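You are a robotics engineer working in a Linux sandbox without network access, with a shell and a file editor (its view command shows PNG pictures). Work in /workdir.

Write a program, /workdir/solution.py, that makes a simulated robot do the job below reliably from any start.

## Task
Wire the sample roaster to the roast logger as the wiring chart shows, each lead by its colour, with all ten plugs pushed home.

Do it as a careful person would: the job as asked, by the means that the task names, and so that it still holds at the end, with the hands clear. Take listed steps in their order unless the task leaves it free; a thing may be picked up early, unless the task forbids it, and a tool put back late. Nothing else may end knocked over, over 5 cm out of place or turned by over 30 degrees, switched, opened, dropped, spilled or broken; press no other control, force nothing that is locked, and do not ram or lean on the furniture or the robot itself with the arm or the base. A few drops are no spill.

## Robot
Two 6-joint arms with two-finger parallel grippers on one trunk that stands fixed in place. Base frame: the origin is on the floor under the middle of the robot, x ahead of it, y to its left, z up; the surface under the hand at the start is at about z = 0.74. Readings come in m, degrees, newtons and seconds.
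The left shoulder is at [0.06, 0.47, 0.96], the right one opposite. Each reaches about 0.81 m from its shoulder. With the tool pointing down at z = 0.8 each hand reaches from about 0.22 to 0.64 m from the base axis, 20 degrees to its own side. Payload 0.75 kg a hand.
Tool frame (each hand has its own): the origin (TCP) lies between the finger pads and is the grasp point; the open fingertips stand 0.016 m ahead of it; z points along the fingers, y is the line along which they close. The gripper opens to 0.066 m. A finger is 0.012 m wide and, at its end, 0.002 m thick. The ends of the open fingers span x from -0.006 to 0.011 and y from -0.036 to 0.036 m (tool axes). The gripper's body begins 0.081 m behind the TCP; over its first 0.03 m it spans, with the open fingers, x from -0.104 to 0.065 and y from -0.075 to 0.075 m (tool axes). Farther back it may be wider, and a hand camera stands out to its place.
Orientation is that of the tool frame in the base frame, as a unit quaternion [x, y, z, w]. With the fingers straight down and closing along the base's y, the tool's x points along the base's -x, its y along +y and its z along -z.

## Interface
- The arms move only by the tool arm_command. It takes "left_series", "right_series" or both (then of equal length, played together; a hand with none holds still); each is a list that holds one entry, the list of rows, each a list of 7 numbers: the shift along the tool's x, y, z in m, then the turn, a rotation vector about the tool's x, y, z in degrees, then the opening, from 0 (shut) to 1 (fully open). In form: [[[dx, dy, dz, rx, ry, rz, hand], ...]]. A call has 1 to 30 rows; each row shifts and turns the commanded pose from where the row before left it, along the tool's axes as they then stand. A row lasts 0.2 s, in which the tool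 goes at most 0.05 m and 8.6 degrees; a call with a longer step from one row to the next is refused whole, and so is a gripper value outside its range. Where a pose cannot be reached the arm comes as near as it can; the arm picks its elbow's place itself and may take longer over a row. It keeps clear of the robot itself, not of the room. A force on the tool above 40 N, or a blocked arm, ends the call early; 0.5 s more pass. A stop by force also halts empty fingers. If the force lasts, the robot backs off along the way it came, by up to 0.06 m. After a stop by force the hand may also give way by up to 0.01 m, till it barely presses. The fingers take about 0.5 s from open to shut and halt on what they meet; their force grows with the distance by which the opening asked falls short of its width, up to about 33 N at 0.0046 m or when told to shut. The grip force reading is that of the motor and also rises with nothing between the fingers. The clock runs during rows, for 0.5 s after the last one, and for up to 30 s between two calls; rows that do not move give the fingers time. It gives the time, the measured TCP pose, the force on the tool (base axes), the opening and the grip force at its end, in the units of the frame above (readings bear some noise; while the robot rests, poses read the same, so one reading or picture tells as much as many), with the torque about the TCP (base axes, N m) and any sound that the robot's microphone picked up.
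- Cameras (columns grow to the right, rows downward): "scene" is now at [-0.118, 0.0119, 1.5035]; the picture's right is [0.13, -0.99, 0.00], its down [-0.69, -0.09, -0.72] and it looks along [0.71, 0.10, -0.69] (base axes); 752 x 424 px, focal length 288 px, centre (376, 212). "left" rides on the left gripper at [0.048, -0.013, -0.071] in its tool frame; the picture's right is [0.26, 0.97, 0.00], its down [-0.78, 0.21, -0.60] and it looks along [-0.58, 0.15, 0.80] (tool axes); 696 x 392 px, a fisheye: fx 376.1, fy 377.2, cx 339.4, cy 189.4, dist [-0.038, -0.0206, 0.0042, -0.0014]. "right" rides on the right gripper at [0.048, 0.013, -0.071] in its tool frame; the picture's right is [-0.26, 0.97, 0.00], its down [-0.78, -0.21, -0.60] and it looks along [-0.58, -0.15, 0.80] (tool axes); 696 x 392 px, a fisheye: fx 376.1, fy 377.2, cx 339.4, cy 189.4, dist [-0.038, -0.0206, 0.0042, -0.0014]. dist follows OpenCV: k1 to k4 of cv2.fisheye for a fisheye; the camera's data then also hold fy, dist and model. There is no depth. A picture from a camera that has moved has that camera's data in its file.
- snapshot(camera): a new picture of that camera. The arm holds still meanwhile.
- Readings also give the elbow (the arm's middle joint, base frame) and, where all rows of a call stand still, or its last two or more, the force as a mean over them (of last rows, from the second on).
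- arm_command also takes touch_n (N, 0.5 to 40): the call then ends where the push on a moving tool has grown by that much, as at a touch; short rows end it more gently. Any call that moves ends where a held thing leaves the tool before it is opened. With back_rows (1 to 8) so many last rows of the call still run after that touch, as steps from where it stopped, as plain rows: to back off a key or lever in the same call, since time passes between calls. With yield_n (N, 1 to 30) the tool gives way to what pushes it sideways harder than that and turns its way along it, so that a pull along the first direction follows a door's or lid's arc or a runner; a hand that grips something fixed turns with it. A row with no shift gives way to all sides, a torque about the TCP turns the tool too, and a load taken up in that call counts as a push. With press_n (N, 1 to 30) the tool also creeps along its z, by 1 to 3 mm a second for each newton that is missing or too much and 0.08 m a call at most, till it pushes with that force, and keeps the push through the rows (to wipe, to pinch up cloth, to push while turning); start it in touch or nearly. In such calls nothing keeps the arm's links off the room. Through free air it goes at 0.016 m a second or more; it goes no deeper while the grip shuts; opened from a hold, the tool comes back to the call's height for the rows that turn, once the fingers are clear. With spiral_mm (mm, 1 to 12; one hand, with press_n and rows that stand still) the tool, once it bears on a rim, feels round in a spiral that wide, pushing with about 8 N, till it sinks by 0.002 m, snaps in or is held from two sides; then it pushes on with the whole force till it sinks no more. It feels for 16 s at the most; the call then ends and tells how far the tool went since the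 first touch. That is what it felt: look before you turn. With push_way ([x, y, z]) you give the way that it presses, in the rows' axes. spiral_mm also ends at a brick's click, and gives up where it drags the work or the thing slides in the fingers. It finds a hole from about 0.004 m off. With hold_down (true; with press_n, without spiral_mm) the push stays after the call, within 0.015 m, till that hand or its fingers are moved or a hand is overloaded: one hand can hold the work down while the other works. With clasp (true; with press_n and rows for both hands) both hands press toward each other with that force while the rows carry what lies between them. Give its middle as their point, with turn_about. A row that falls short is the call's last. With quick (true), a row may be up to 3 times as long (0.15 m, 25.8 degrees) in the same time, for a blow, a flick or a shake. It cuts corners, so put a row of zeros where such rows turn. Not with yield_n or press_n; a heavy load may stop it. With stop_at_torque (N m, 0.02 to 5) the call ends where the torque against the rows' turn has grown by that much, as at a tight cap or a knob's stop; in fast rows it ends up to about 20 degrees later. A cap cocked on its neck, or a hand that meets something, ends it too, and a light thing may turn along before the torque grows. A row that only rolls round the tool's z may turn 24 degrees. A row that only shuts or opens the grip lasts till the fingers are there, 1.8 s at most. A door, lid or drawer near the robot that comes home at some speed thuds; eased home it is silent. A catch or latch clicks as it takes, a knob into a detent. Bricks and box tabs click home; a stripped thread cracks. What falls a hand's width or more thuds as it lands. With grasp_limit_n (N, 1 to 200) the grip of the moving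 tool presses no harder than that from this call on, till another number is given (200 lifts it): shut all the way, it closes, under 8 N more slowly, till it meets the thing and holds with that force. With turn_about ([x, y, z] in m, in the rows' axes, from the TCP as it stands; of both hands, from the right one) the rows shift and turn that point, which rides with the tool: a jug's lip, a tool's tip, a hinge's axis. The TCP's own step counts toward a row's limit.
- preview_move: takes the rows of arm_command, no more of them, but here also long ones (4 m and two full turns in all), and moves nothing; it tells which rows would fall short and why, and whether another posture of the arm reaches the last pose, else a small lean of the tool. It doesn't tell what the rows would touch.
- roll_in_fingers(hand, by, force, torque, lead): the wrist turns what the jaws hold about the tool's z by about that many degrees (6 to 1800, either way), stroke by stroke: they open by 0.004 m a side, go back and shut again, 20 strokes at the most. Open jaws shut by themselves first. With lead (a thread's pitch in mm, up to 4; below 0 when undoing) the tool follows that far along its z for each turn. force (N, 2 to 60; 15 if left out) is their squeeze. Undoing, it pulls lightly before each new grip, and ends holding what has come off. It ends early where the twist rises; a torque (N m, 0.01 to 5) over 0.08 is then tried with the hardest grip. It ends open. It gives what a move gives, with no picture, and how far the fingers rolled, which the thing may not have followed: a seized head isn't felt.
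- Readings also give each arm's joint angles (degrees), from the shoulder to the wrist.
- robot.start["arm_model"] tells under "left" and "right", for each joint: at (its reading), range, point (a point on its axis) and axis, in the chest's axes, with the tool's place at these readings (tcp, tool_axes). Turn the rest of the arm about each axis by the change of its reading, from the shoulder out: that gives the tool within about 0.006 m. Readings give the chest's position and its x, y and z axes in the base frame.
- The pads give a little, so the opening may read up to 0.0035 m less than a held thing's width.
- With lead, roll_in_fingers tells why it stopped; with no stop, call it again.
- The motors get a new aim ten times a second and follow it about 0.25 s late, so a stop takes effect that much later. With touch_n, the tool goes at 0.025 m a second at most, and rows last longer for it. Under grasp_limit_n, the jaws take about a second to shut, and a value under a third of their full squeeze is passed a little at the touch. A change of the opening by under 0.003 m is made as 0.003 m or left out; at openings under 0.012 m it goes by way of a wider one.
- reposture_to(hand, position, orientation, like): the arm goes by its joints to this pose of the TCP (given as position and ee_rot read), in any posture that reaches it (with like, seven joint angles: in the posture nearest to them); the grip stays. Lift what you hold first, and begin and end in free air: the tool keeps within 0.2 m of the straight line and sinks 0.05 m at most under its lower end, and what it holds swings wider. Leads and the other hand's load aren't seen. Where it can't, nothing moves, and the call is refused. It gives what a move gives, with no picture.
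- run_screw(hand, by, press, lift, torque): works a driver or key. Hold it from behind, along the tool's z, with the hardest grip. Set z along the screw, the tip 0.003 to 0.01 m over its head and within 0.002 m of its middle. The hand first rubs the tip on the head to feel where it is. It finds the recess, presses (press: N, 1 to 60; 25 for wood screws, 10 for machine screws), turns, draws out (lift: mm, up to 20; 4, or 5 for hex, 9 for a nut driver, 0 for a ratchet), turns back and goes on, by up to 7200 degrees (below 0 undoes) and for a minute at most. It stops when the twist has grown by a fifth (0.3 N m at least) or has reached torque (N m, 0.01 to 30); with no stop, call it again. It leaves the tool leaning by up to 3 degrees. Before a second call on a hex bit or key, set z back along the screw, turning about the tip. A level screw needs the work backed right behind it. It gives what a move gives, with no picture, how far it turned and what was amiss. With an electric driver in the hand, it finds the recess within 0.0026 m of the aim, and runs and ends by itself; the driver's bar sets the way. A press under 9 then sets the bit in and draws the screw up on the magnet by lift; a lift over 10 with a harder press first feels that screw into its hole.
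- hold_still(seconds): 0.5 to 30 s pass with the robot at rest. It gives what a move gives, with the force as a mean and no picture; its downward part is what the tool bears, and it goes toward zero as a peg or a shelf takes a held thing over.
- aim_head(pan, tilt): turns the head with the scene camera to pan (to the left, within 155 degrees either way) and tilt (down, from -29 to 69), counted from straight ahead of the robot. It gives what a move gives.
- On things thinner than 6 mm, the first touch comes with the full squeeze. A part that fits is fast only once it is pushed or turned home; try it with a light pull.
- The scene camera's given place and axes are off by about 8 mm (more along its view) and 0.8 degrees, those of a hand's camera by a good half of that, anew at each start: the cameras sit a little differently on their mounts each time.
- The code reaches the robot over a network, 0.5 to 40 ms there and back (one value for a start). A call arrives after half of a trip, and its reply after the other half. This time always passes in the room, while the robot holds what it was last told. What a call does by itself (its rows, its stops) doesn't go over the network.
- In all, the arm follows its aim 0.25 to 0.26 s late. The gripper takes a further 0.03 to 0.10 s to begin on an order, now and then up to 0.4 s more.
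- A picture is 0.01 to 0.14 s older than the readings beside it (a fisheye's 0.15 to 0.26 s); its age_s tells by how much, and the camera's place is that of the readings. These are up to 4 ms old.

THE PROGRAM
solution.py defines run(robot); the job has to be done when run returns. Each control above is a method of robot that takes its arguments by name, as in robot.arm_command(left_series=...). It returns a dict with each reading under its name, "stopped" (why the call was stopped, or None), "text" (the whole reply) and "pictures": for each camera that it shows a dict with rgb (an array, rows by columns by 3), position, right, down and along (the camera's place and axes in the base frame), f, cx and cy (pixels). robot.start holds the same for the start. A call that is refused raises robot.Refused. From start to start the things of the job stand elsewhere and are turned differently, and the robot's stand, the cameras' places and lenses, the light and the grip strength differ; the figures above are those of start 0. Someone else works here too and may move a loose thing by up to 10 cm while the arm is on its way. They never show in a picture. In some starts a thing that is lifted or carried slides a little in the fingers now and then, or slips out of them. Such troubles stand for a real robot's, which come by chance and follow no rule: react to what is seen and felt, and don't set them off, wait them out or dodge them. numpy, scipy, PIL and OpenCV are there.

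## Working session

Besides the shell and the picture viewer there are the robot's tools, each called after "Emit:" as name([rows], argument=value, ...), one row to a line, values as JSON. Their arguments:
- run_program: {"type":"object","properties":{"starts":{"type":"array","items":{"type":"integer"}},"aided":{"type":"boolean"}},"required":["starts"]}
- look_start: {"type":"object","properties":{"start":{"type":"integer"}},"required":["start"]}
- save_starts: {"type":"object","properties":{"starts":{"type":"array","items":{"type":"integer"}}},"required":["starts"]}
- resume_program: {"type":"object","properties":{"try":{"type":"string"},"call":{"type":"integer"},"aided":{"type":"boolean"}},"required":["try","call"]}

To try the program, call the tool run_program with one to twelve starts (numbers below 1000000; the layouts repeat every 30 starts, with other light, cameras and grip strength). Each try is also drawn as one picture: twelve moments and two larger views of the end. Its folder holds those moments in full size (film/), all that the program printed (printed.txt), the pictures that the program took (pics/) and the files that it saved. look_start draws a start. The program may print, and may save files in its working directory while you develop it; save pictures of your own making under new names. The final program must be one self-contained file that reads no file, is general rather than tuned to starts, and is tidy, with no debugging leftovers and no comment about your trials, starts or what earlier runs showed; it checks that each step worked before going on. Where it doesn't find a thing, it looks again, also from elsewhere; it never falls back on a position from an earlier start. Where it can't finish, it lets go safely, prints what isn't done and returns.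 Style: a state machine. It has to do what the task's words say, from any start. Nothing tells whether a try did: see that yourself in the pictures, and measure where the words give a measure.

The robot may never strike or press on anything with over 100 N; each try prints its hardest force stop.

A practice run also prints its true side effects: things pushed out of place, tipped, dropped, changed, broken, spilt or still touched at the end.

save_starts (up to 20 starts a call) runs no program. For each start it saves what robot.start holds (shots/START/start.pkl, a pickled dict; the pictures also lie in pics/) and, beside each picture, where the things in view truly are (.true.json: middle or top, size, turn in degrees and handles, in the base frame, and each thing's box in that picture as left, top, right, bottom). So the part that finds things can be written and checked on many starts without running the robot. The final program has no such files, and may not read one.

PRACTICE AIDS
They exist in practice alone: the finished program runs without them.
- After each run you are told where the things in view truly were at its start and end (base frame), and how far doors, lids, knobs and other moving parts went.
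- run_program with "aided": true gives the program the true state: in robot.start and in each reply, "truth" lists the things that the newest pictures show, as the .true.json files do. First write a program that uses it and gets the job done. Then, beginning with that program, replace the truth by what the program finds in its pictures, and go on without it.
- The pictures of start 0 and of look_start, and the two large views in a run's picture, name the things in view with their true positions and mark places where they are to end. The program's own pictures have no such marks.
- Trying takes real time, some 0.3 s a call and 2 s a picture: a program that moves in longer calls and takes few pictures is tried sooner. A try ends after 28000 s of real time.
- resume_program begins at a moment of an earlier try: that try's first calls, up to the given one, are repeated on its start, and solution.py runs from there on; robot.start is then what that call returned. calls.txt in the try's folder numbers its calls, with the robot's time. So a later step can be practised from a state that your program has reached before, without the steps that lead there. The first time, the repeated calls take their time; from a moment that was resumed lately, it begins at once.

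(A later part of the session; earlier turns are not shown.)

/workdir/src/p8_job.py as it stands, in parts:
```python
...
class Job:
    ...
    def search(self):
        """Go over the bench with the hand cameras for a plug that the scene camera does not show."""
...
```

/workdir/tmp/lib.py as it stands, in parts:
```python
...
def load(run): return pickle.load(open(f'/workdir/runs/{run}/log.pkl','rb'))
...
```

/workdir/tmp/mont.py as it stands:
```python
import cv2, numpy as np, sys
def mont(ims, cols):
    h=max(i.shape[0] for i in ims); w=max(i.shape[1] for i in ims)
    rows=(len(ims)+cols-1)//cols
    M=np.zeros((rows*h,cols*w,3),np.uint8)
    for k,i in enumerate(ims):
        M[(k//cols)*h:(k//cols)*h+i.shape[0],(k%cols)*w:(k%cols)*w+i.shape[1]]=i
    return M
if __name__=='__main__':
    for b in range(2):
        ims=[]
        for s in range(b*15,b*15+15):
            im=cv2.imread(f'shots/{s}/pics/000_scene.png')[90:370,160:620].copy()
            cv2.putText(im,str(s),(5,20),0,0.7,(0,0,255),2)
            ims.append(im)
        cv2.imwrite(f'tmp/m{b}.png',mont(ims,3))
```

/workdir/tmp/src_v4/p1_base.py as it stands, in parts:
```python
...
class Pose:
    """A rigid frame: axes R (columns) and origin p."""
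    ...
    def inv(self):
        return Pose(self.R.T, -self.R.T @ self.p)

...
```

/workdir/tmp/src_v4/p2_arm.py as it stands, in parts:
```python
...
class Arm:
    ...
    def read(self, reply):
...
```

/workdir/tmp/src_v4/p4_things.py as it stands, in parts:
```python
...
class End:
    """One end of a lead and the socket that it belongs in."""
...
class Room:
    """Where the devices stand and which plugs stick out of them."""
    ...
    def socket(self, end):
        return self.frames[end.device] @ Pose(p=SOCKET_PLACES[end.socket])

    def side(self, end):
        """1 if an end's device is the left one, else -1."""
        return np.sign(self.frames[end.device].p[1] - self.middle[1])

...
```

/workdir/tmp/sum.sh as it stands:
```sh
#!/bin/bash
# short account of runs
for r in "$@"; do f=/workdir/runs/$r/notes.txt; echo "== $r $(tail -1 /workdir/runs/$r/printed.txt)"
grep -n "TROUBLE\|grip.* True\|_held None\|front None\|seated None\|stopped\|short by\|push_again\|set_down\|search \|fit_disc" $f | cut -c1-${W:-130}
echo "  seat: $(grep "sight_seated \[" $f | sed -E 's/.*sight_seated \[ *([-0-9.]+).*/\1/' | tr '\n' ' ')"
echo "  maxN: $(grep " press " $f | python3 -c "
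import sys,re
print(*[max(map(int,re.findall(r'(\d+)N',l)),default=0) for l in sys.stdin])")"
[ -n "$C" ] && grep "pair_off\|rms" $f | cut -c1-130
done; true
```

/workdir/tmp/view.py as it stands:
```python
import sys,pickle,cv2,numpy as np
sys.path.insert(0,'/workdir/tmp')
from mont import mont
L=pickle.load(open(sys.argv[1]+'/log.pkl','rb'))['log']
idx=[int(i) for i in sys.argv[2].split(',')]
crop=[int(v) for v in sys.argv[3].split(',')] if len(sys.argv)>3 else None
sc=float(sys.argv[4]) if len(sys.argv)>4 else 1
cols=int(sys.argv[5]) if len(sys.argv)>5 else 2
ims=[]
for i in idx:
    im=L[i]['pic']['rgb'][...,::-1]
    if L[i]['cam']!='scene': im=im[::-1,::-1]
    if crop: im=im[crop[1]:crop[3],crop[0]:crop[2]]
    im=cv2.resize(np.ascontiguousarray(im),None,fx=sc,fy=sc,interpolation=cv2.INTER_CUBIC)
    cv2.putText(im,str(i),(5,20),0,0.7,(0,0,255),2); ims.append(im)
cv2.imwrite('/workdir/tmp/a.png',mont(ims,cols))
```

Emit:
run_program(starts=[71,76,77,79,80,81,82,84], aided=true)

```text
start 71: the program ran to its end; ended at 1193 s after 907 calls; force stops 0; side effects: none; picture: runs/035_start71/film.png
truly, at the start (base frame, m): yellow lead middle [0.431, 0.04, 0.743]; yellow plug middle [0.437, 0.342, 0.747], turned 3.0 degrees; yellow plug middle [0.396, -0.261, 0.747], turned -8.0 degrees; green lead middle [0.474, 0.125, 0.743]; green plug middle [0.493, 0.427, 0.747], turned -4.0 degrees; green plug middle [0.455, -0.178, 0.747], turned -4.0 degrees; white lead middle [0.316, 0.135, 0.743]; white plug middle [0.324, 0.438, 0.747], turned -2.0 degrees; white plug middle [0.308, -0.168, 0.747], turned -2.0 degrees; blue lead middle [0.341, 0.212, 0.743]; blue plug middle [0.348, 0.512, 0.747], turned -2.0 degrees; blue plug middle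 [0.332, -0.089, 0.747], turned -2.0 degrees; red lead middle [0.417, 0.224, 0.743]; red plug middle [0.426, 0.523, 0.747], turned -1.0 degrees; red plug middle [0.379, -0.073, 0.747], turned -15.0 degrees
truly, at the end (base frame, m): yellow lead middle [0.408, 0.185, 0.757]; yellow plug middle [0.524, 0.395, 0.785], turned -90.0 degrees; yellow plug middle [0.524, 0.035, 0.785], turned 90.0 degrees; green lead middle [0.415, 0.162, 0.753]; green plug middle [0.524, 0.345, 0.785], turned -90.0 degrees; green plug middle [0.524, -0.015, 0.785], turned 91.0 degrees; white lead middle [0.414, 0.173, 0.77]; white plug middle [0.524, 0.085, 0.785], turned 84.0 degrees; white plug middle [0.524, 0.295, 0.785], turned 91.0 degrees; blue lead middle [0.397, 0.089, 0.76]; blue plug middle [0.522, 0.245, 0.785], turned -90.0 degrees; blue plug middle [0.522, -0.115, 0.785], turned 89.0 degrees; red lead middle [0.398, 0.08, 0.759]; red plug middle [0.522, 0.195, 0.785], turned -90.0 degrees; red plug middle [0.522, -0.065, 0.785], turned 90.0 degrees; new ring burr middle [0.376, -0.45, 0.751], turned -90.0 degrees
grasp: the yellow plug for socket 1 of the roaster stayed on the bench
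grasp: the fingers shut on nothing
grasp: something is in the way of the fingers
All ten plugs are home.
{'pecks': 11, 'snaps': np.int64(10), 'relays': 2, 'troubles': 3, 'again': 1}

start 76: the program ran to its end; ended at 830 s after 674 calls; force stops 0; side effects: none; picture: runs/035_start76/film.png
truly, at the start (base frame, m): yellow lead middle [0.381, 0.114, 0.743]; yellow plug middle [0.393, 0.417, 0.747], turned -2.0 degrees; yellow plug middle [0.369, -0.188, 0.747], turned -2.0 degrees; green lead middle [0.474, -0.065, 0.743]; green plug middle [0.453, 0.237, 0.747], turned 4.0 degrees; green plug middle [0.495, -0.367, 0.747], turned 4.0 degrees; white lead middle [0.477, 0.15, 0.743]; white plug middle [0.46, 0.453, 0.747], turned 3.0 degrees; white plug middle [0.495, -0.152, 0.747], turned 3.0 degrees; blue lead middle [0.25, -0.021, 0.743]; blue plug middle [0.242, 0.279, 0.747], turned 2.0 degrees; blue plug middle [0.259, -0.322, 0.747], turned 2.0 degrees; red lead middle [0.345, -0.039, 0.743]; red plug middle [0.378, 0.26, 0.747], turned -6.0 degrees; red plug middle [0.312, -0.338, 0.747], turned -6.0 degrees
truly, at the end (base frame, m): yellow lead middle [0.394, 0.121, 0.757]; yellow plug middle [0.524, 0.295, 0.785], turned -90.0 degrees; yellow plug middle [0.524, -0.065, 0.785], turned 90.0 degrees; green lead middle [0.4, 0.055, 0.756]; green plug middle [0.524, 0.245, 0.785], turned -90.0 degrees; green plug middle [0.524, -0.115, 0.785], turned 90.0 degrees; white lead middle [0.373, 0.099, 0.758]; white plug middle [0.524, 0.195, 0.785], turned -90.0 degrees; white plug middle [0.524, -0.015, 0.785], turned 90.0 degrees; blue lead middle [0.391, -0.029, 0.761]; blue plug middle [0.522, 0.145, 0.785], turned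 -89.0 degrees; blue plug middle [0.522, -0.215, 0.785], turned 89.0 degrees; red lead middle [0.377, -0.034, 0.757]; red plug middle [0.522, 0.095, 0.785], turned -90.0 degrees; red plug middle [0.522, -0.165, 0.785], turned 90.0 degrees; new ring burr middle [0.376, -0.55, 0.751], turned -90.0 degrees
All ten plugs are home.
{'pecks': 10, 'snaps': np.int64(10), 'relays': 0, 'troubles': 0, 'again': 0}

start 77: the program ran to its end; ended at 838 s after 666 calls; force stops 0; side effects: none; picture: runs/035_start77/film.png
truly, at the start (base frame, m): yellow lead middle [0.307, -0.031, 0.744]; yellow plug middle [0.311, 0.272, 0.747], turned 0.0 degrees; yellow plug middle [0.3, -0.334, 0.747], turned -1.0 degrees; green lead middle [0.516, -0.074, 0.743]; green plug middle [0.502, 0.229, 0.747], turned 3.0 degrees; green plug middle [0.53, -0.377, 0.747], turned 3.0 degrees; white lead middle [0.411, -0.044, 0.743]; white plug middle [0.354, 0.252, 0.747], turned 8.0 degrees; white plug middle [0.453, -0.34, 0.747], turned 8.0 degrees; blue lead middle [0.3, 0.095, 0.743]; blue plug middle [0.348, 0.39, 0.747], turned -7.0 degrees; blue plug middle [0.246, -0.2, 0.747], turned -10.0 degrees; red lead middle [0.378, 0.014, 0.744]; red plug middle [0.377, 0.307, 0.747], turned 1.0 degrees; red plug middle [0.411, -0.28, 0.747], turned 2.0 degrees
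truly, at the end (base frame, m): yellow lead middle [0.394, 0.059, 0.759]; yellow plug middle [0.524, 0.245, 0.785], turned -90.0 degrees; yellow plug middle [0.524, -0.115, 0.785], turned 90.0 degrees; green lead middle [0.395, 0.006, 0.755]; green plug middle [0.524, 0.195, 0.785], turned -90.0 degrees; green plug middle [0.524, -0.165, 0.785], turned 90.0 degrees; white lead middle [0.396, -0.015, 0.759]; white plug middle [0.524, 0.145, 0.785], turned -90.0 degrees; white plug middle [0.524, -0.065, 0.785], turned 90.0 degrees; blue lead middle [0.392, -0.068, 0.761]; blue plug middle [0.522, 0.095, 0.785], turned -90.0 degrees; blue plug middle [0.522, -0.265, 0.785], turned 89.0 degrees; red lead middle [0.388, -0.097, 0.757]; red plug middle [0.522, 0.045, 0.785], turned -90.0 degrees; red plug middle [0.521, -0.215, 0.784], turned 90.0 degrees; new ring burr middle [0.376, -0.6, 0.751], turned -90.0 degrees
All ten plugs are home.
{'pecks': 10, 'snaps': np.int64(10), 'relays': 0, 'troubles': 0, 'again': 0}

start 79: the program ran to its end; ended at 903 s after 726 calls; force stops 0; side effects: none; picture: runs/035_start79/film.png
truly, at the start (base frame, m): yellow lead middle [0.308, 0.01, 0.743]; yellow plug middle [0.315, 0.313, 0.747], turned -1.0 degrees; yellow plug middle [0.301, -0.293, 0.747], turned -1.0 degrees; green lead middle [0.462, 0.107, 0.743]; green plug middle [0.433, 0.409, 0.747], turned 6.0 degrees; green plug middle [0.492, -0.194, 0.747], turned 6.0 degrees; white lead middle [0.419, -0.093, 0.743]; white plug middle [0.361, 0.205, 0.747], turned 12.0 degrees; white plug middle [0.481, -0.389, 0.747], turned 19.0 degrees; blue lead middle [0.249, 0.027, 0.743]; blue plug middle [0.258, 0.328, 0.747], turned -2.0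 degrees; blue plug middle [0.239, -0.273, 0.747], turned -2.0 degrees; red lead middle [0.446, -0.018, 0.743]; red plug middle [0.417, 0.282, 0.747], turned 5.0 degrees; red plug middle [0.476, -0.317, 0.747], turned 7.0 degrees
truly, at the end (base frame, m): yellow lead middle [0.391, 0.114, 0.76]; yellow plug middle [0.524, 0.295, 0.785], turned -89.0 degrees; yellow plug middle [0.524, -0.065, 0.785], turned 90.0 degrees; green lead middle [0.398, 0.08, 0.756]; green plug middle [0.524, 0.245, 0.785], turned -90.0 degrees; green plug middle [0.524, -0.115, 0.785], turned 90.0 degrees; white lead middle [0.383, 0.058, 0.757]; white plug middle [0.524, 0.195, 0.785], turned -90.0 degrees; white plug middle [0.524, -0.015, 0.785], turned 91.0 degrees; blue lead middle [0.391, -0.031, 0.762]; blue plug middle [0.522, 0.145, 0.785], turned -90.0 degrees; blue plug middle [0.522, -0.215, 0.785], turned 90.0 degrees; red lead middle [0.38, -0.052, 0.757]; red plug middle [0.522, 0.095, 0.785], turned -90.0 degrees; red plug middle [0.522, -0.165, 0.785], turned 90.0 degrees; new ring burr middle [0.376, -0.55, 0.751], turned -90.0 degrees
grasp: something is in the way of the fingers
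All ten plugs are home.
{'pecks': 10, 'snaps': np.int64(10), 'relays': 1, 'troubles': 1, 'again': 0}

start 80: the program ran to its end; ended at 981 s after 777 calls; force stops 0; side effects: none; picture: runs/035_start80/film.png
truly, at the start (base frame, m): yellow lead middle [0.311, -0.026, 0.743]; yellow plug middle [0.323, 0.277, 0.747], turned -2.0 degrees; yellow plug middle [0.299, -0.329, 0.747], turned -2.0 degrees; green lead middle [0.445, -0.052, 0.743]; green plug middle [0.484, 0.249, 0.747], turned -7.0 degrees; green plug middle [0.406, -0.352, 0.747], turned -7.0 degrees; white lead middle [0.356, 0.016, 0.743]; white plug middle [0.354, 0.319, 0.747], turned 0.0 degrees; white plug middle [0.358, -0.287, 0.747], turned 0.0 degrees; blue lead middle [0.259, -0.006, 0.743]; blue plug middle [0.253, 0.295, 0.747], turned 1.0 degrees; blue plug middle [0.266, -0.306, 0.747], turned 1.0 degrees; red lead middle [0.431, 0.113, 0.743]; red plug middle [0.475, 0.41, 0.747], turned -8.0 degrees; red plug middle [0.387, -0.185, 0.747], turned -8.0 degrees
truly, at the end (base frame, m): yellow lead middle [0.393, 0.099, 0.76]; yellow plug middle [0.524, 0.295, 0.785], turned -90.0 degrees; yellow plug middle [0.524, -0.065, 0.785], turned 90.0 degrees; green lead middle [0.397, 0.078, 0.755]; green plug middle [0.524, 0.245, 0.785], turned -90.0 degrees; green plug middle [0.524, -0.115, 0.785], turned 90.0 degrees; white lead middle [0.395, 0.046, 0.759]; white plug middle [0.524, 0.195, 0.785], turned -90.0 degrees; white plug middle [0.524, -0.015, 0.785], turned 91.0 degrees; blue lead middle [0.392, -0.03, 0.761]; blue plug middle [0.522, 0.145, 0.785], turned -90.0 degrees; blue plug middle [0.522, -0.215, 0.785], turned 90.0 degrees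; red lead middle [0.392, -0.003, 0.758]; red plug middle [0.522, 0.095, 0.785], turned -90.0 degrees; red plug middle [0.522, -0.165, 0.785], turned 90.0 degrees; new ring burr middle [0.376, -0.55, 0.751], turned -90.0 degrees
grasp: something is in the way of the fingers
All ten plugs are home.
{'pecks': 12, 'snaps': np.int64(10), 'relays': 1, 'troubles': 1, 'again': 0}

start 81: the program ran to its end; ended at 890 s after 701 calls; force stops 0; side effects: none; picture: runs/035_start81/film.png
truly, at the start (base frame, m): yellow lead middle [0.327, -0.077, 0.743]; yellow plug middle [0.288, 0.223, 0.747], turned 7.0 degrees; yellow plug middle [0.365, -0.378, 0.747], turned 7.0 degrees; green lead middle [0.517, -0.031, 0.743]; green plug middle [0.5, 0.272, 0.747], turned 3.0 degrees; green plug middle [0.535, -0.334, 0.747], turned 5.0 degrees; white lead middle [0.418, 0.106, 0.744]; white plug middle [0.476, 0.399, 0.747], turned -3.0 degrees; white plug middle [0.366, -0.191, 0.747], turned -11.0 degrees; blue lead middle [0.252, -0.023, 0.743]; blue plug middle [0.249, 0.277, 0.747], turned 1.0 degrees; blue plug middle [0.255, -0.324, 0.747], turned 1.0 degrees; red lead middle [0.473, 0.132, 0.743]; red plug middle [0.425, 0.424, 0.747], turned -3.0 degrees; red plug middle [0.497, -0.163, 0.747], turned 7.0 degrees
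truly, at the end (base frame, m): yellow lead middle [0.392, 0.113, 0.758]; yellow plug middle [0.524, 0.295, 0.785], turned -90.0 degrees; yellow plug middle [0.524, -0.065, 0.785], turned 90.0 degrees; green lead middle [0.401, 0.045, 0.757]; green plug middle [0.524, 0.245, 0.785], turned -90.0 degrees; green plug middle [0.524, -0.115, 0.785], turned 90.0 degrees; white lead middle [0.465, 0.019, 0.756]; white plug middle [0.524, 0.195, 0.785], turned -90.0 degrees; white plug middle [0.524, -0.015, 0.785], turned 91.0 degrees; blue lead middle [0.393, -0.022, 0.759]; blue plug middle [0.522, 0.145, 0.785], turned -90.0 degrees; blue plug middle [0.522, -0.215, 0.785], turned 90.0 degrees; red lead middle [0.454, 0.026, 0.76]; red plug middle [0.522, 0.095, 0.785], turned -90.0 degrees; red plug middle [0.522, -0.165, 0.785], turned -90.0 degrees; new ring burr middle [0.376, -0.55, 0.751], turned -90.0 degrees
All ten plugs are home.
{'pecks': 10, 'snaps': np.int64(10), 'relays': 1, 'troubles': 0, 'again': 0}

start 82: the program ran to its end; ended at 1001 s after 818 calls; force stops 2, the hardest at 40 N; side effects: none; picture: runs/035_start82/film.png
truly, at the start (base frame, m): yellow lead middle [0.406, 0.22, 0.743]; yellow plug middle [0.395, 0.522, 0.747], turned 3.0 degrees; yellow plug middle [0.418, -0.082, 0.747], turned 1.0 degrees; green lead middle [0.516, 0.172, 0.743]; green plug middle [0.531, 0.475, 0.747], turned -3.0 degrees; green plug middle [0.502, -0.131, 0.747], turned -3.0 degrees; white lead middle [0.359, 0.049, 0.743]; white plug middle [0.367, 0.352, 0.747], turned -2.0 degrees; white plug middle [0.351, -0.254, 0.747], turned -2.0 degrees; blue lead middle [0.262, 0.118, 0.743]; blue plug middle [0.234, 0.418,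 0.747], turned 5.0 degrees; blue plug middle [0.29, -0.181, 0.747], turned 5.0 degrees; red lead middle [0.399, 0.133, 0.744]; red plug middle [0.43, 0.416, 0.747], turned 18.0 degrees; red plug middle [0.386, -0.16, 0.747], turned 3.0 degrees
truly, at the end (base frame, m): yellow lead middle [0.393, 0.164, 0.758]; yellow plug middle [0.524, 0.345, 0.785], turned -90.0 degrees; yellow plug middle [0.524, -0.015, 0.785], turned 90.0 degrees; green lead middle [0.395, 0.128, 0.757]; green plug middle [0.524, 0.295, 0.785], turned -90.0 degrees; green plug middle [0.524, -0.065, 0.785], turned 90.0 degrees; white lead middle [0.377, 0.116, 0.759]; white plug middle [0.524, 0.245, 0.785], turned -90.0 degrees; white plug middle [0.524, 0.035, 0.785], turned 90.0 degrees; blue lead middle [0.391, 0.02, 0.761]; blue plug middle [0.522, 0.195, 0.785], turned -90.0 degrees; blue plug middle [0.522, -0.165, 0.785], turned 90.0 degrees; red lead middle [0.381, 0.04, 0.758]; red plug middle [0.522, 0.145, 0.785], turned -90.0 degrees; red plug middle [0.522, -0.115, 0.785], turned 90.0 degrees; new ring burr middle [0.376, -0.5, 0.751], turned -90.0 degrees
All ten plugs are home.
{'pecks': 12, 'snaps': np.int64(10), 'relays': 1, 'troubles': 0, 'again': 2}

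start 84: the program ran to its end; ended at 828 s after 668 calls; force stops 0; side effects: none; picture: runs/035_start84/film.png
truly, at the start (base frame, m): yellow lead middle [0.445, -0.131, 0.743]; yellow plug middle [0.422, 0.161, 0.747], turned 24.0 degrees; yellow plug middle [0.416, -0.431, 0.747], turned -7.0 degrees; green lead middle [0.485, 0.049, 0.743]; green plug middle [0.463, 0.35, 0.747], turned 4.0 degrees; green plug middle [0.505, -0.254, 0.747], turned 4.0 degrees; white lead middle [0.415, -0.026, 0.744]; white plug middle [0.361, 0.265, 0.747], turned -3.0 degrees; white plug middle [0.481, -0.315, 0.747], turned -2.0 degrees; blue lead middle [0.287, -0.042, 0.743]; blue plug middle [0.28, 0.259, 0.747], turned 1.0 degrees; blue plug middle [0.293, -0.343, 0.747], turned 1.0 degrees; red lead middle [0.399, -0.039, 0.743]; red plug middle [0.419, 0.252, 0.747], turned 12.0 degrees; red plug middle [0.39, -0.336, 0.747], turned -2.0 degrees
truly, at the end (base frame, m): yellow lead middle [0.398, 0.049, 0.755]; yellow plug middle [0.524, 0.245, 0.785], turned -90.0 degrees; yellow plug middle [0.524, -0.115, 0.785], turned 90.0 degrees; green lead middle [0.447, 0.062, 0.763]; green plug middle [0.524, 0.195, 0.785], turned -90.0 degrees; green plug middle [0.524, -0.165, 0.785], turned 89.0 degrees; white lead middle [0.373, 0.035, 0.758]; white plug middle [0.524, 0.145, 0.785], turned -90.0 degrees; white plug middle [0.524, -0.065, 0.785], turned 90.0 degrees; blue lead middle [0.391, -0.08, 0.761]; blue plug middle [0.522, 0.095, 0.785], turned -90.0 degrees; blue plug middle [0.522, -0.265, 0.785], turned 89.0 degrees; red lead middle [0.384, -0.099, 0.755]; red plug middle [0.522, 0.045, 0.785], turned -90.0 degrees;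 red plug middle [0.522, -0.215, 0.785], turned 90.0 degrees; new ring burr middle [0.376, -0.6, 0.751], turned -90.0 degrees
All ten plugs are home.
{'pecks': 10, 'snaps': np.int64(10), 'relays': 0, 'troubles': 0, 'again': 0}
```

```bash
cd /workdir && W=150 tmp/sum.sh 035_start71 035_start77 035_start79 035_start80 035_start81 035_start82; grep -n -A12 "insert the red plug for socket 4 of the logger" runs/035_start77/notes.txt | cut -c1-330; python3 - <<'E'
import pickle
L=pickle.load(open('/workdir/runs/035_start77/log.pkl','rb'))['log']
for i,l in enumerate(L):
    for t in l['truth'] or []:
        if t['name']=='red plug' and t['centre'][1]<-0.2 and t['centre'][2]>0.78 and t['centre'][0]>0.515: print(i,l['state'],l['end'],t['centre'],t['yaw'],t.get('tilt'))
E
```

```text
== 035_start71 {'pecks': 11, 'snaps': np.int64(10), 'relays': 2, 'troubles': 3, 'again': 1}
118:  TROUBLE the yellow plug for socket 1 of the roaster stayed on the bench w0.0026 #53
124:    grip left True 32 0 0.016 0.027 0.0 0
128:  TROUBLE the fingers shut on nothing w0.0000 #56
134:    grip left True 32 0 0.016 0.045 0.0 0
139:347 set_down the yellow plug for socket 1 of the roaster
195:    grip right True 32 0 0.025 0.0 0.0 0
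199:  TROUBLE something is in the way of the fingers w0.0244 #77
205:    grip right True 32 0 0.016 0.027 0.0 0
210:521 set_down the yellow plug for socket 2 of the logger
322:     sight_seated None #112 0.26 0.11 0.12
323:     fit_disc 1.00 #112 1.00
325:     sight_seated None #113 0.23 0.12 0.08
326:     fit_disc 1.00 #113 1.00
328:     sight_seated None #114 0.22 0.07 0.07
329:     fit_disc 1.00 #114 1.00
334:792 push_again the green plug for socket 2 of the roaster
  seat: -13.5 -14. -14.5 -13.8 -14. -13.9 -13.4 -13.4 -13.4 -13.2 -13.9 -14.7 -15.6 -14.1 -14. -13.7 -13.3 -13.5 -13.6 -13.2 -14.8 -14.1 -14.8 -14.7 -14.5 -14.3 -13.4 -13.4 -13.6 -13.3 -13.2 
  maxN: 24 27 22 36 27 27 26 29 32 31 29 22
== 035_start77 {'pecks': 10, 'snaps': np.int64(10), 'relays': 0, 'troubles': 0, 'again': 0}
26:     sight_front None #27 0.39
140:     sight_held None #60 0.51 0.53 0.49 0.19 0.47 0.52
  seat: -13.3 -14.1 -14.3 -13.7 -14.3 -13.6 -13.4 -13.8 -14.4 -13.1 -13.9 -14.8 -14.6 -14.2 -14.3 -13.4 -13.2 -13.6 -14.1 -13. 
  maxN: 29 30 29 30 26 33 24 38 28 32
== 035_start79 {'pecks': 10, 'snaps': np.int64(10), 'relays': 1, 'troubles': 1, 'again': 0}
139:  TROUBLE something is in the way of the fingers w0.0235 #58
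145:    grip right True 32 0 0.016 0.027 0.0 0
150:386 set_down the white plug for socket 1 of the logger
  seat: -13.5 -14. -14. -13.8 -13.7 -13.2 -13.5 -13.4 -13.6 -13.2 -13.9 -14.8 -14.5 -14.3 -14.3 -13.3 -13.5 -13.2 -13.8 -13.3 
  maxN: 31 31 28 25 25 35 33 26 34 24
== 035_start80 {'pecks': 12, 'snaps': np.int64(10), 'relays': 1, 'troubles': 1, 'again': 0}
26:     sight_front None #25 0.28
205:  TROUBLE something is in the way of the fingers w0.0250 #75
211:    grip right True 32 0 0.016 0.027 0.0 0
216:561 set_down the green plug for socket 3 of the logger
  seat: -13.4 -13.8 -13.7 -14.1 -14. -13.7 -13.6 -13.4 -13.5 -12.9 -14. -14.3 -14.6 -14. -14.2 -13.7 -13.6 -13.4 -13.3 -13.1 
  maxN: 33 25 24 31 28 31 23 30 29 30 30 29
== 035_start81 {'pecks': 10, 'snaps': np.int64(10), 'relays': 1, 'troubles': 0, 'again': 0}
183:    grip right True -12 0 0.025 0.0 0.0 0
189:486 set_down the green plug for socket 3 of the logger
  seat: -13.6 -14.1 -14. -13.6 -13.9 -13.7 -13.4 -13.8 -13.5 -12.9 -13.9 -14.8 -14.3 -13.8 -13.9 -13.5 -13.4 -13.4 -13.4 -12.8 
  maxN: 23 24 26 25 30 31 30 26 29 25
== 035_start82 {'pecks': 12, 'snaps': np.int64(10), 'relays': 1, 'troubles': 0, 'again': 2}
102:      TEXT 291 ['stopped in row 2 (left hand): the force on the tool passed its limit at 40 N (the readings are from after the ']
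108:296 push_again the green plug for socket 2 of the roaster
151:    grip right True 32 0 0.025 0.0 0.0 0
157:428 set_down the white plug for socket 1 of the logger
226:      TEXT 616 ['stopped in row 2 (right hand): the force on the tool passed its limit at 40 N (the readings are from after the']
232:621 push_again the green plug for socket 3 of the logger
  seat: -14. -14.3 -14.3 -15.1 -13.1 -14.5 -14. -13.6 -18.9 -13.7 -13.6 -13.2 -14.1 -14.6 -14.8 -13.4 -14.4 -13.8 -13.7 -13.6 -13.8 -13.3 
  maxN: 25 32 20 24 27 25 32 38 37 29 29 33
219:556 insert the red plug for socket 4 of the logger
220-     creep 16: (-5.0 0.7 -0.6) (-4.0 -0.2 -0.7) (-2.0 0.4 0.6) (-0.1 0.2 0.6) (1.0 -0.8 -0.8) (2.2 -0.0 -1.2) (2.7 -0.1 -1.1) (3.1 -0.1 -1.2) (3.6 -0.2 -1.2) (3.9 0.0 -1.5) #83
221-      TEXT 576 ['heard: snap']
222-     press 4: (5.1 0.1 -1.3 16N) (5.9 0.1 -1.1 21N) (7.2 0.0 -1.1 27N) (10.9 -0.1 -1.3 28N) q [ 38.  37.  95. -44.  36.  72.] #83
223-576 release the red plug for socket 4 of the logger
224-579 check the red plug for socket 4 of the logger
225-     sight_front [ 538.5 -168.5  783.1] #84 0.98
226-     sight_seated [-14.4   0.1  -0.2] [-10.4   0.1  -1.3] #84 1.00 1.00 1.00 1.00 0.57 0.53
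227-581 survey the red plug for socket 4 of the logger
228-    -> the blue plug for socket 5 of the logger [ 246. -230.  747.] [  0.   0. -85.]
229-583 locate the blue plug for socket 5 of the logger
230-     seek_plug [ 247.3 -225.9  746.5] [ -0.2   2.1 -91.1] #86 1.00 1.00 1.00 1.00
231-    grip right False 32 -12 0.025 0.0 0.0 0
84 check ('red', 'logger', 3) [0.521, -0.215, 0.784] 89.0 92
85 survey ('blue', 'logger', 4) [0.521, -0.215, 0.784] 89.0 92
86 locate ('blue', 'logger', 4) [0.521, -0.215, 0.784] 89.0 92
87 grasp ('blue', 'logger', 4) [0.521, -0.215, 0.784] 89.0 92
88 grasp ('blue', 'logger', 4) [0.521, -0.215, 0.784] 89.0 92
89 carry ('blue', 'logger', 4) [0.521, -0.215, 0.784] 89.0 92
90 line_up ('blue', 'logger', 4) [0.521, -0.215, 0.784] 90.0 92
91 check ('blue', 'logger', 4) [0.521, -0.215, 0.784] 90.0 92
92 check ('red', 'roaster', 4) [0.521, -0.215, 0.784] 90.0 92
93 check ('blue', 'roaster', 3) [0.521, -0.215, 0.784] 90.0 92
94 check ('white', 'roaster', 2) [0.521, -0.215, 0.784] 90.0 92
95 check ('green', 'roaster', 1) [0.521, -0.215, 0.784] 90.0 92
96 check ('yellow', 'roaster', 0) [0.521, -0.215, 0.784] 90.0 92
97 check ('white', 'logger', 0) [0.521, -0.215, 0.784] 90.0 92
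98 check ('yellow', 'logger', 1) [0.521, -0.215, 0.784] 90.0 92
99 check ('green', 'logger', 2) [0.521, -0.215, 0.784] 90.0 92
100 check ('red', 'logger', 3) [0.521, -0.215, 0.784] 90.0 92
101 check ('blue', 'logger', 4) [0.521, -0.215, 0.784] 90.0 92
```

```bash
cd /workdir && sed -n '96,122p;220,246p' runs/035_start82/notes.txt | cut -c1-420; sed -n '110,175p' runs/035_start71/notes.txt | cut -c1-160;  python3 tmp/view.py runs/035_start71 53,56,59,60,61,64 0,0,696,392 1 2
```

```text
257 line_up the green plug for socket 2 of the roaster
     creep 13: (-17.4 0.3 0.4) (-15.2 0.7 -0.5) (-12.9 -0.4 0.4) #51
     sight_held [1.5 0.2 9.7] [179.9 -13.9 179.7] #52 0.96
     sight_front [542.4 242.8 783.4] #52 0.98
273 insert the green plug for socket 2 of the roaster
     creep 14: (-6.4 0.1 0.7) (-4.7 -0.2 0.4) (-3.5 0.1 -0.3) (-1.5 -0.4 -0.3) (-0.7 0.5 -0.2) (1.5 0.4 -0.4) (1.6 0.3 -0.5) (2.9 -0.7 -1.0) (3.2 -0.7 -1.0) (3.7 -0.7 -1.2) #52
      TEXT 291 ['stopped in row 2 (left hand): the force on the tool passed its limit at 40 N (the readings are from after the ']
     press 4: (6.8 -0.8 -0.8 12N) (9.0 -0.7 -1.4 18N) (12.5 -0.4 -1.3 24N) (12.9 -0.3 -1.1 8N) q [ 10.  34. 102.  51.  37. -26.] #52
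291 release the green plug for socket 2 of the roaster
294 check the green plug for socket 2 of the roaster
     sight_front [541.8 242.7 783.5] #53 0.95
     sight_seated [-15.1  -0.6   0. ] [-30.3   1.2   0.4] #53 1.00 1.00 1.00 1.00 0.70 0.70
296 push_again the green plug for socket 2 of the roaster
     creep 8: (-4.4 0.3 -0.2) (-2.7 0.1 -1.0) (0.2 -0.3 -0.0) #53
     close_on 0.0182 [ 0.9  0.4 10.7] [ 179.9  -31.9 -179.8] #53
307 draw_back the green plug for socket 2 of the roaster
310 line_up the green plug for socket 2 of the roaster
     creep 12: (-18.2 -0.6 0.3) (-15.7 -1.9 0.5) (-13.9 -0.2 0.3) #54
     sight_front [542.3 242.5 783.7] #55 0.97
325 insert the green plug for socket 2 of the roaster
     creep 15: (-5.2 -0.6 -0.3) (-3.6 0.4 -0.3) (-2.0 0.6 -0.3) (-0.6 -0.4 0.6) (0.6 -0.6 0.2) (1.7 -0.3 0.0) (2.5 -0.5 -0.2) (3.7 -0.3 0.1) (4.2 -0.4 0.1) (6.9 -0.1 0.1) #55
      TEXT 344 ['heard: snap']
     press 5: (7.9 -0.3 -0.0 15N) (8.4 -0.7 0.0 18N) (9.7 -0.7 0.0 25N) (13.8 -0.8 0.4 21N) (14.0 -0.9 0.3 27N) q [ 30.  32. 106. -55.  29.  72.] #55
345 release the green plug for socket 2 of the roaster
348 check the green plug for socket 2 of the roaster
     sight_front [542.6 242.  783.9] #56 0.97
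     sight_seated [-13.1  -0.2   0. ] [-6.4  0.6 -0.8] #56 0.64 0.64 0.63 0.63 0.37 0.37
581 line_up the green plug for socket 3 of the logger
     creep 11: (-19.3 -0.3 -0.1) (-16.9 -0.3 0.3) (-14.3 0.3 0.3) #86
     sight_held [ 0.9  0.1 12.3] [-179.7  -17.  -179.6] #87 1.00
     sight_front [532.9 -53.8 782.3] #87 0.97
595 insert the green plug for socket 3 of the logger
     creep 16: (-5.0 0.4 -0.4) (-3.7 0.5 -0.1) (-2.1 -0.1 0.4) (-0.8 0.3 -0.2) (0.9 -0.2 -0.1) (1.4 0.2 -0.6) (1.9 0.2 -0.9) (2.7 -0.1 -1.7) (3.4 -0.2 -2.0) (3.4 -0.2 -2.0) #87
      TEXT 616 ['stopped in row 2 (right hand): the force on the tool passed its limit at 40 N (the readings are from after the']
     press 5: (4.3 0.1 -1.7 13N) (7.5 0.2 -1.5 24N) (8.3 0.5 -1.9 24N) (9.4 0.5 -1.7 37N) (9.8 -0.0 -1.7 5N) q [42. 49. 66. -3. 44. 45.] #87
616 release the green plug for socket 3 of the logger
619 check the green plug for socket 3 of the logger
     sight_front [532.9 -53.2 782.4] #88 1.00
     sight_seated [-18.9   0.4  -0.2] [14.7  0.6 -0.8] #88 1.00 0.94 1.00 0.95 1.00 0.93
621 push_again the green plug for socket 3 of the logger
     creep 9: (-3.7 0.1 -0.4) (-1.9 0.5 0.4) (0.5 0.4 -0.9) #88
     close_on 0.0129 [-0.5  0.1 10.3] [-179.6  -31.9  179.7] #88
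633 draw_back the green plug for socket 3 of the logger
     sight_held [-1.   0.1 10.6] [-179.3  -32.5 -179.8] #89 0.98
636 line_up the green plug for socket 3 of the logger
     creep 11: (-18.2 0.3 0.4) (-15.6 0.7 -0.1) (-14.0 -0.2 0.3) #89
     sight_held [-0.9  0.2 10.3] [-179.   -32.5  179.5] #90 1.00
     sight_front [532.6 -53.9 782.5] #90 1.00
650 insert the green plug for socket 3 of the logger
     creep 15: (-5.3 -0.4 -0.4) (-3.3 -0.1 -0.1) (-2.4 0.2 0.2) (-0.3 -0.5 0.6) (0.9 0.2 -0.0) (2.2 0.2 0.1) (2.9 0.7 -0.2) (3.4 0.8 -0.3) (3.9 0.7 -0.2) (4.4 1.2 -0.6) #90
      TEXT 669 ['heard: snap']
     press 5: (5.7 0.9 -0.3 20N) (8.4 1.1 -0.2 23N) (9.9 1.3 -0.3 28N) (13.7 1.4 -0.3 26N) (14.7 1.5 -0.4 29N) q [ 50.  53.  63. -38.  49.  70.] #90
670 release the green plug for socket 3 of the logger
673 check the green plug for socket 3 of the logger
292 locate the yellow plug for socket 1 of the roaster
     seek_plug [442.  336.9 746.9] [ 1.2  1.1 94.2] #52 0.66 0.70 0.53 0.61 0.38 0.56
    grip left False 32 0 0.025 0.0 0.0 0
294 grasp the yellow plug for socket 1 of the roaster
     sight_plug [442.4 336.4 746.4] [-0.4  1.7 94.2] #53 0.63 0.63 0.38 0.38 0.37 0.37
     creep 11: (-1.8 -1.5 0.1) (-1.0 -1.8 0.1) (0.6 -1.4 0.2) #53
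     close_on 0.0149 [3.1 3.4 8.4] [-178.2  -31.8  179.6] #53
      TEXT 310 ['heard: thud']
  TROUBLE the yellow plug for socket 1 of the roaster stayed on the bench w0.0026 #53
310 recover the yellow plug for socket 1 of the roaster
313 survey the yellow plug for socket 1 of the roaster
    -> the yellow plug for socket 1 of the roaster [420.  335.9 747. ] [ 0.  0. 85.]
315 locate the yellow plug for socket 1 of the roaster
     seek_plug [419.9 341.4 747. ] [ 0.1  1.3 92.2] #55 1.00 1.00 0.22 0.24 0.20 0.17
    grip left True 32 0 0.016 0.027 0.0 0
317 grasp the yellow plug for socket 1 of the roaster
     sight_plug [420.1 340.7 746.4] [ 0.3  2.  92.3] #56 0.90 0.90
     creep 5: (-7.5 0.3 -0.9) (-5.7 -0.2 0.2) (-4.5 -0.3 0.2) #56
  TROUBLE the fingers shut on nothing w0.0000 #56
326 recover the yellow plug for socket 1 of the roaster
329 survey the yellow plug for socket 1 of the roaster
    -> the yellow plug for socket 1 of the roaster [420.  335.9 747. ] [ 0.  0. 90.]
331 locate the yellow plug for socket 1 of the roaster
     seek_plug [420.8 341.8 746.9] [ 0.3  1.1 93. ] #58 1.00 1.00 0.28 0.09 0.05 0.09
    grip left True 32 0 0.016 0.045 0.0 0
333 grasp the yellow plug for socket 1 of the roaster
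     sight_plug [420.7 340.7 746.9] [-0.5  0.5 93.8] #59 1.00 1.00
     creep 8: (-6.3 -1.6 0.3) (-4.9 -1.5 0.5) (-4.3 -1.7 0.4) #59
     close_on 0.0017 [-35.    4.8  37.1] [-178.7  -32.  -180. ] #59
347 set_down the yellow plug for socket 1 of the roaster
     choose_spot [380.  393.2 747. ] [ 0.  0. 50.] #60
      TEXT 348 ['heard: pop']
     creep 8: (-3.7 -0.6 0.5) (-2.6 -0.6 0.2) (0.2 -0.4 0.1) #60
360 survey the yellow plug for socket 1 of the roaster
    -> the yellow plug for socket 1 of the roaster [424.  337.9 747. ] [ 0.  0. 95.]
362 locate the yellow plug for socket 1 of the roaster
     seek_plug [425.5 344.1 746.9] [ 0.8  0.7 94.7] #62 0.85 0.81 0.03 0.42 0.03 0.58
    grip left False 32 0 0.025 0.0 0.0 0
364 grasp the yellow plug for socket 1 of the roaster
     sight_plug [425.6 343.1 746.5] [ 0.3  2.1 94.9] #63 0.82 0.79 0.55 0.56 0.81 0.28
     creep 8: (-3.6 0.1 0.2) (-2.2 -0.0 -0.2) (-1.8 -0.2 -0.4) #63
     close_on 0.0129 [ 0.6  0.7 12.7] [-179.5  -31.9  179.3] #63
     sight_held [-4.8  0.1 11.8] [-180.   -22.3  178.9] #64 0.96
378 carry the yellow plug for socket 1 of the roaster
     sight_held [-5.2  0.2 12.8] [179.9 -19.5 179.5] #65 1.00
381 line_up the yellow plug for socket 1 of the roaster
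     creep 12: (-18.1 -0.4 0.4) (-15.9 -0.2 0.5) (-14.2 0.3 -0.5) #65
     sight_held [-5.5  0.3 13.4] [179.8 -18.4 179.9] #66 1.00
     sight_front [541.  293.1 783. ] #66 1.00
396 insert the yellow plug for socket 1 of the roaster
     creep 16: (-3.1 0.2 0.3) (-2.1 0.6 -0.0) (-0.5 0.4 0.6) (1.1 1.2 0.3) (1.6 0.1 0.2) (2.8 -0.1 -0.5) (3.7 0.1 -0.3) (4.1 0.1 -0.4) (5.2 0.1 -0.7) (7.5 -0.1 
      TEXT 415 ['heard: snap']
     press 4: (9.2 0.3 -0.7 14N) (10.6 -0.0 -0.9 19N) (14.9 -0.0 -0.6 25N) (15.1 0.1 -0.9 27N) q [ -4.  31. 109.  58.  38. -51.] #66
416 release the yellow plug for socket 1 of the roaster
419 check the yellow plug for socket 1 of the roaster
     sight_front [541.8 293.5 782.5] #67 0.69
     sight_seated [-14.    0.1  -0. ] [-32.    0.1  -0.1] #67 1.00 1.00 1.00 1.00 0.94 0.94
421 survey the yellow plug for socket 1 of the roaster
    -> the white plug for socket 1 of the logger [386.  251.9 747. ] [   0.    0. -115.]
423 locate the white plug for socket 1 of the logger
     seek_plug [385.1 260.7 748. ] [ -17.7    3.3 -111.7] #69 0.50 0.62 0.81 0.22 0.34 0.46
    grip left False 32 -12 0.025 0.0 0.0 0
425 grasp the white plug for socket 1 of the logger
     sight_plug [385.2 260.3 748.2] [ -16.8    5.1 -111.4] #70 0.46 0.59 0.82
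     creep 10: (-2.4 -0.2 0.5) (0.1 -0.0 0.4) (1.8 -0.3 -0.1) #70
     close_on 0.0129 [ 1.3  0.1 10.1] [-168.2  -32.4  179.9] #70
```

View /workdir/tmp/a.png

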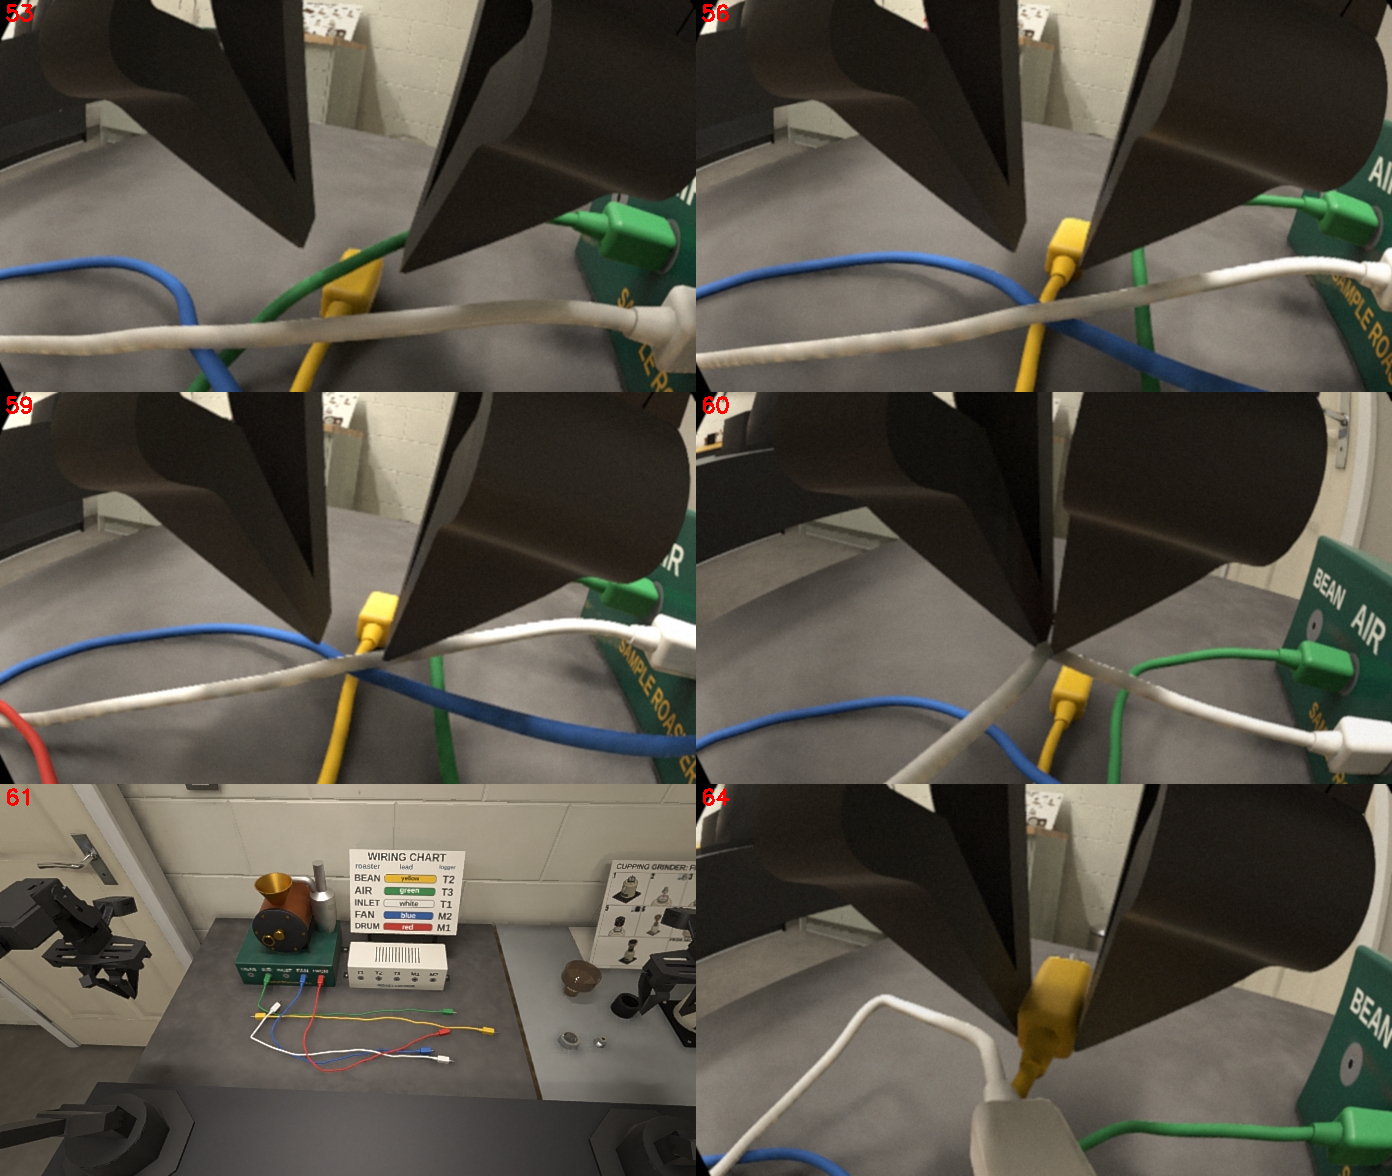

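```bash
cd /workdir && cat > tmp/t42.py <<'E'
from lib import *
import re
tot=0; rows=[]
for run in sorted(glob.glob('/workdir/runs/03[1-5]_*')):
    if not os.path.exists(run+'/log.pkl') or '034' in run: continue
    L=pickle.load(open(run+'/log.pkl','rb'))['log']; N=open(run+'/notes.txt').read().split('\n'); seen=set()
    for k,line in enumerate(N):
        m=re.match(r'\s+sight_plug \[(.*?)\] \[(.*?)\] #(\d+)',line)
        if not m: continue
        l=L[int(m[3])]; p=np.array(m[1].split(),float)/1000
        if l['end'] in seen: continue
        seen.add(l['end']); tot+=1
        room=Room({k:Pose(*v) for k,v in l['frames'].items()},[End(*e) for e in l['ends']])
        near=[(room.socket(e).inv()(p)*[1,room.side(e),1]*1000) for e in room.ends if e.seated]
        near=[v for v in near if v[0]>-200 and abs(v[1])<50]
        nxt=' '.join(N[k+1:k+9]); bad=[w for w in ('TROUBLE','pop','thud','_held None','set_down') if w in nxt.split('line_up')[0]]
        w=re.search(r'close_on (\S+)',nxt)
        if near: v=min(near,key=lambda v:abs(v[1])); rows.append((v[0],v[1],os.path.basename(run),l['end'],w and w[1],bad))
print(tot,len(rows))
for r in sorted(rows): print('%.0f %.0f'%r[:2],*r[2:])
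E
cd tmp && python3 t42.py
```

```text
300 19
-197 3 033_start88 ('yellow', 'roaster', 0) 0.0130 []
-160 49 031_start73 ('green', 'logger', 2) 0.0127 []
-156 17 035_start71 ('white', 'logger', 0) 0.0129 []
-153 21 033_start74 ('blue', 'logger', 4) 0.0129 []
-152 17 032_start74 ('blue', 'logger', 4) 0.0129 []
-128 22 035_start84 ('yellow', 'roaster', 0) 0.0132 []
-111 18 033_start70 ('green', 'roaster', 1) 0.0128 []
-111 18 031_start70 ('green', 'roaster', 1) 0.0128 []
-110 16 032_start70 ('green', 'roaster', 1) 0.0128 []
-99 -6 033_start71 ('yellow', 'roaster', 0) 0.0132 ['pop', 'set_down']
-99 -5 031_start71 ('yellow', 'roaster', 0) 0.0129 []
-99 -7 035_start71 ('yellow', 'roaster', 0) 0.0149 ['TROUBLE', 'thud']
-98 -5 032_start71 ('yellow', 'roaster', 0) 0.0129 ['_held None']
-94 31 031_start69 ('green', 'roaster', 1) 0.0129 []
-84 40 035_start76 ('green', 'roaster', 1) 0.0129 []
-56 39 035_start84 ('green', 'logger', 2) 0.0140 []
-42 28 032_start83 ('green', 'roaster', 1) 0.0128 ['set_down']
-41 27 033_start83 ('green', 'roaster', 1) 0.0128 ['set_down']
-10 48 031_start48 ('green', 'roaster', 1) None ['TROUBLE']
```

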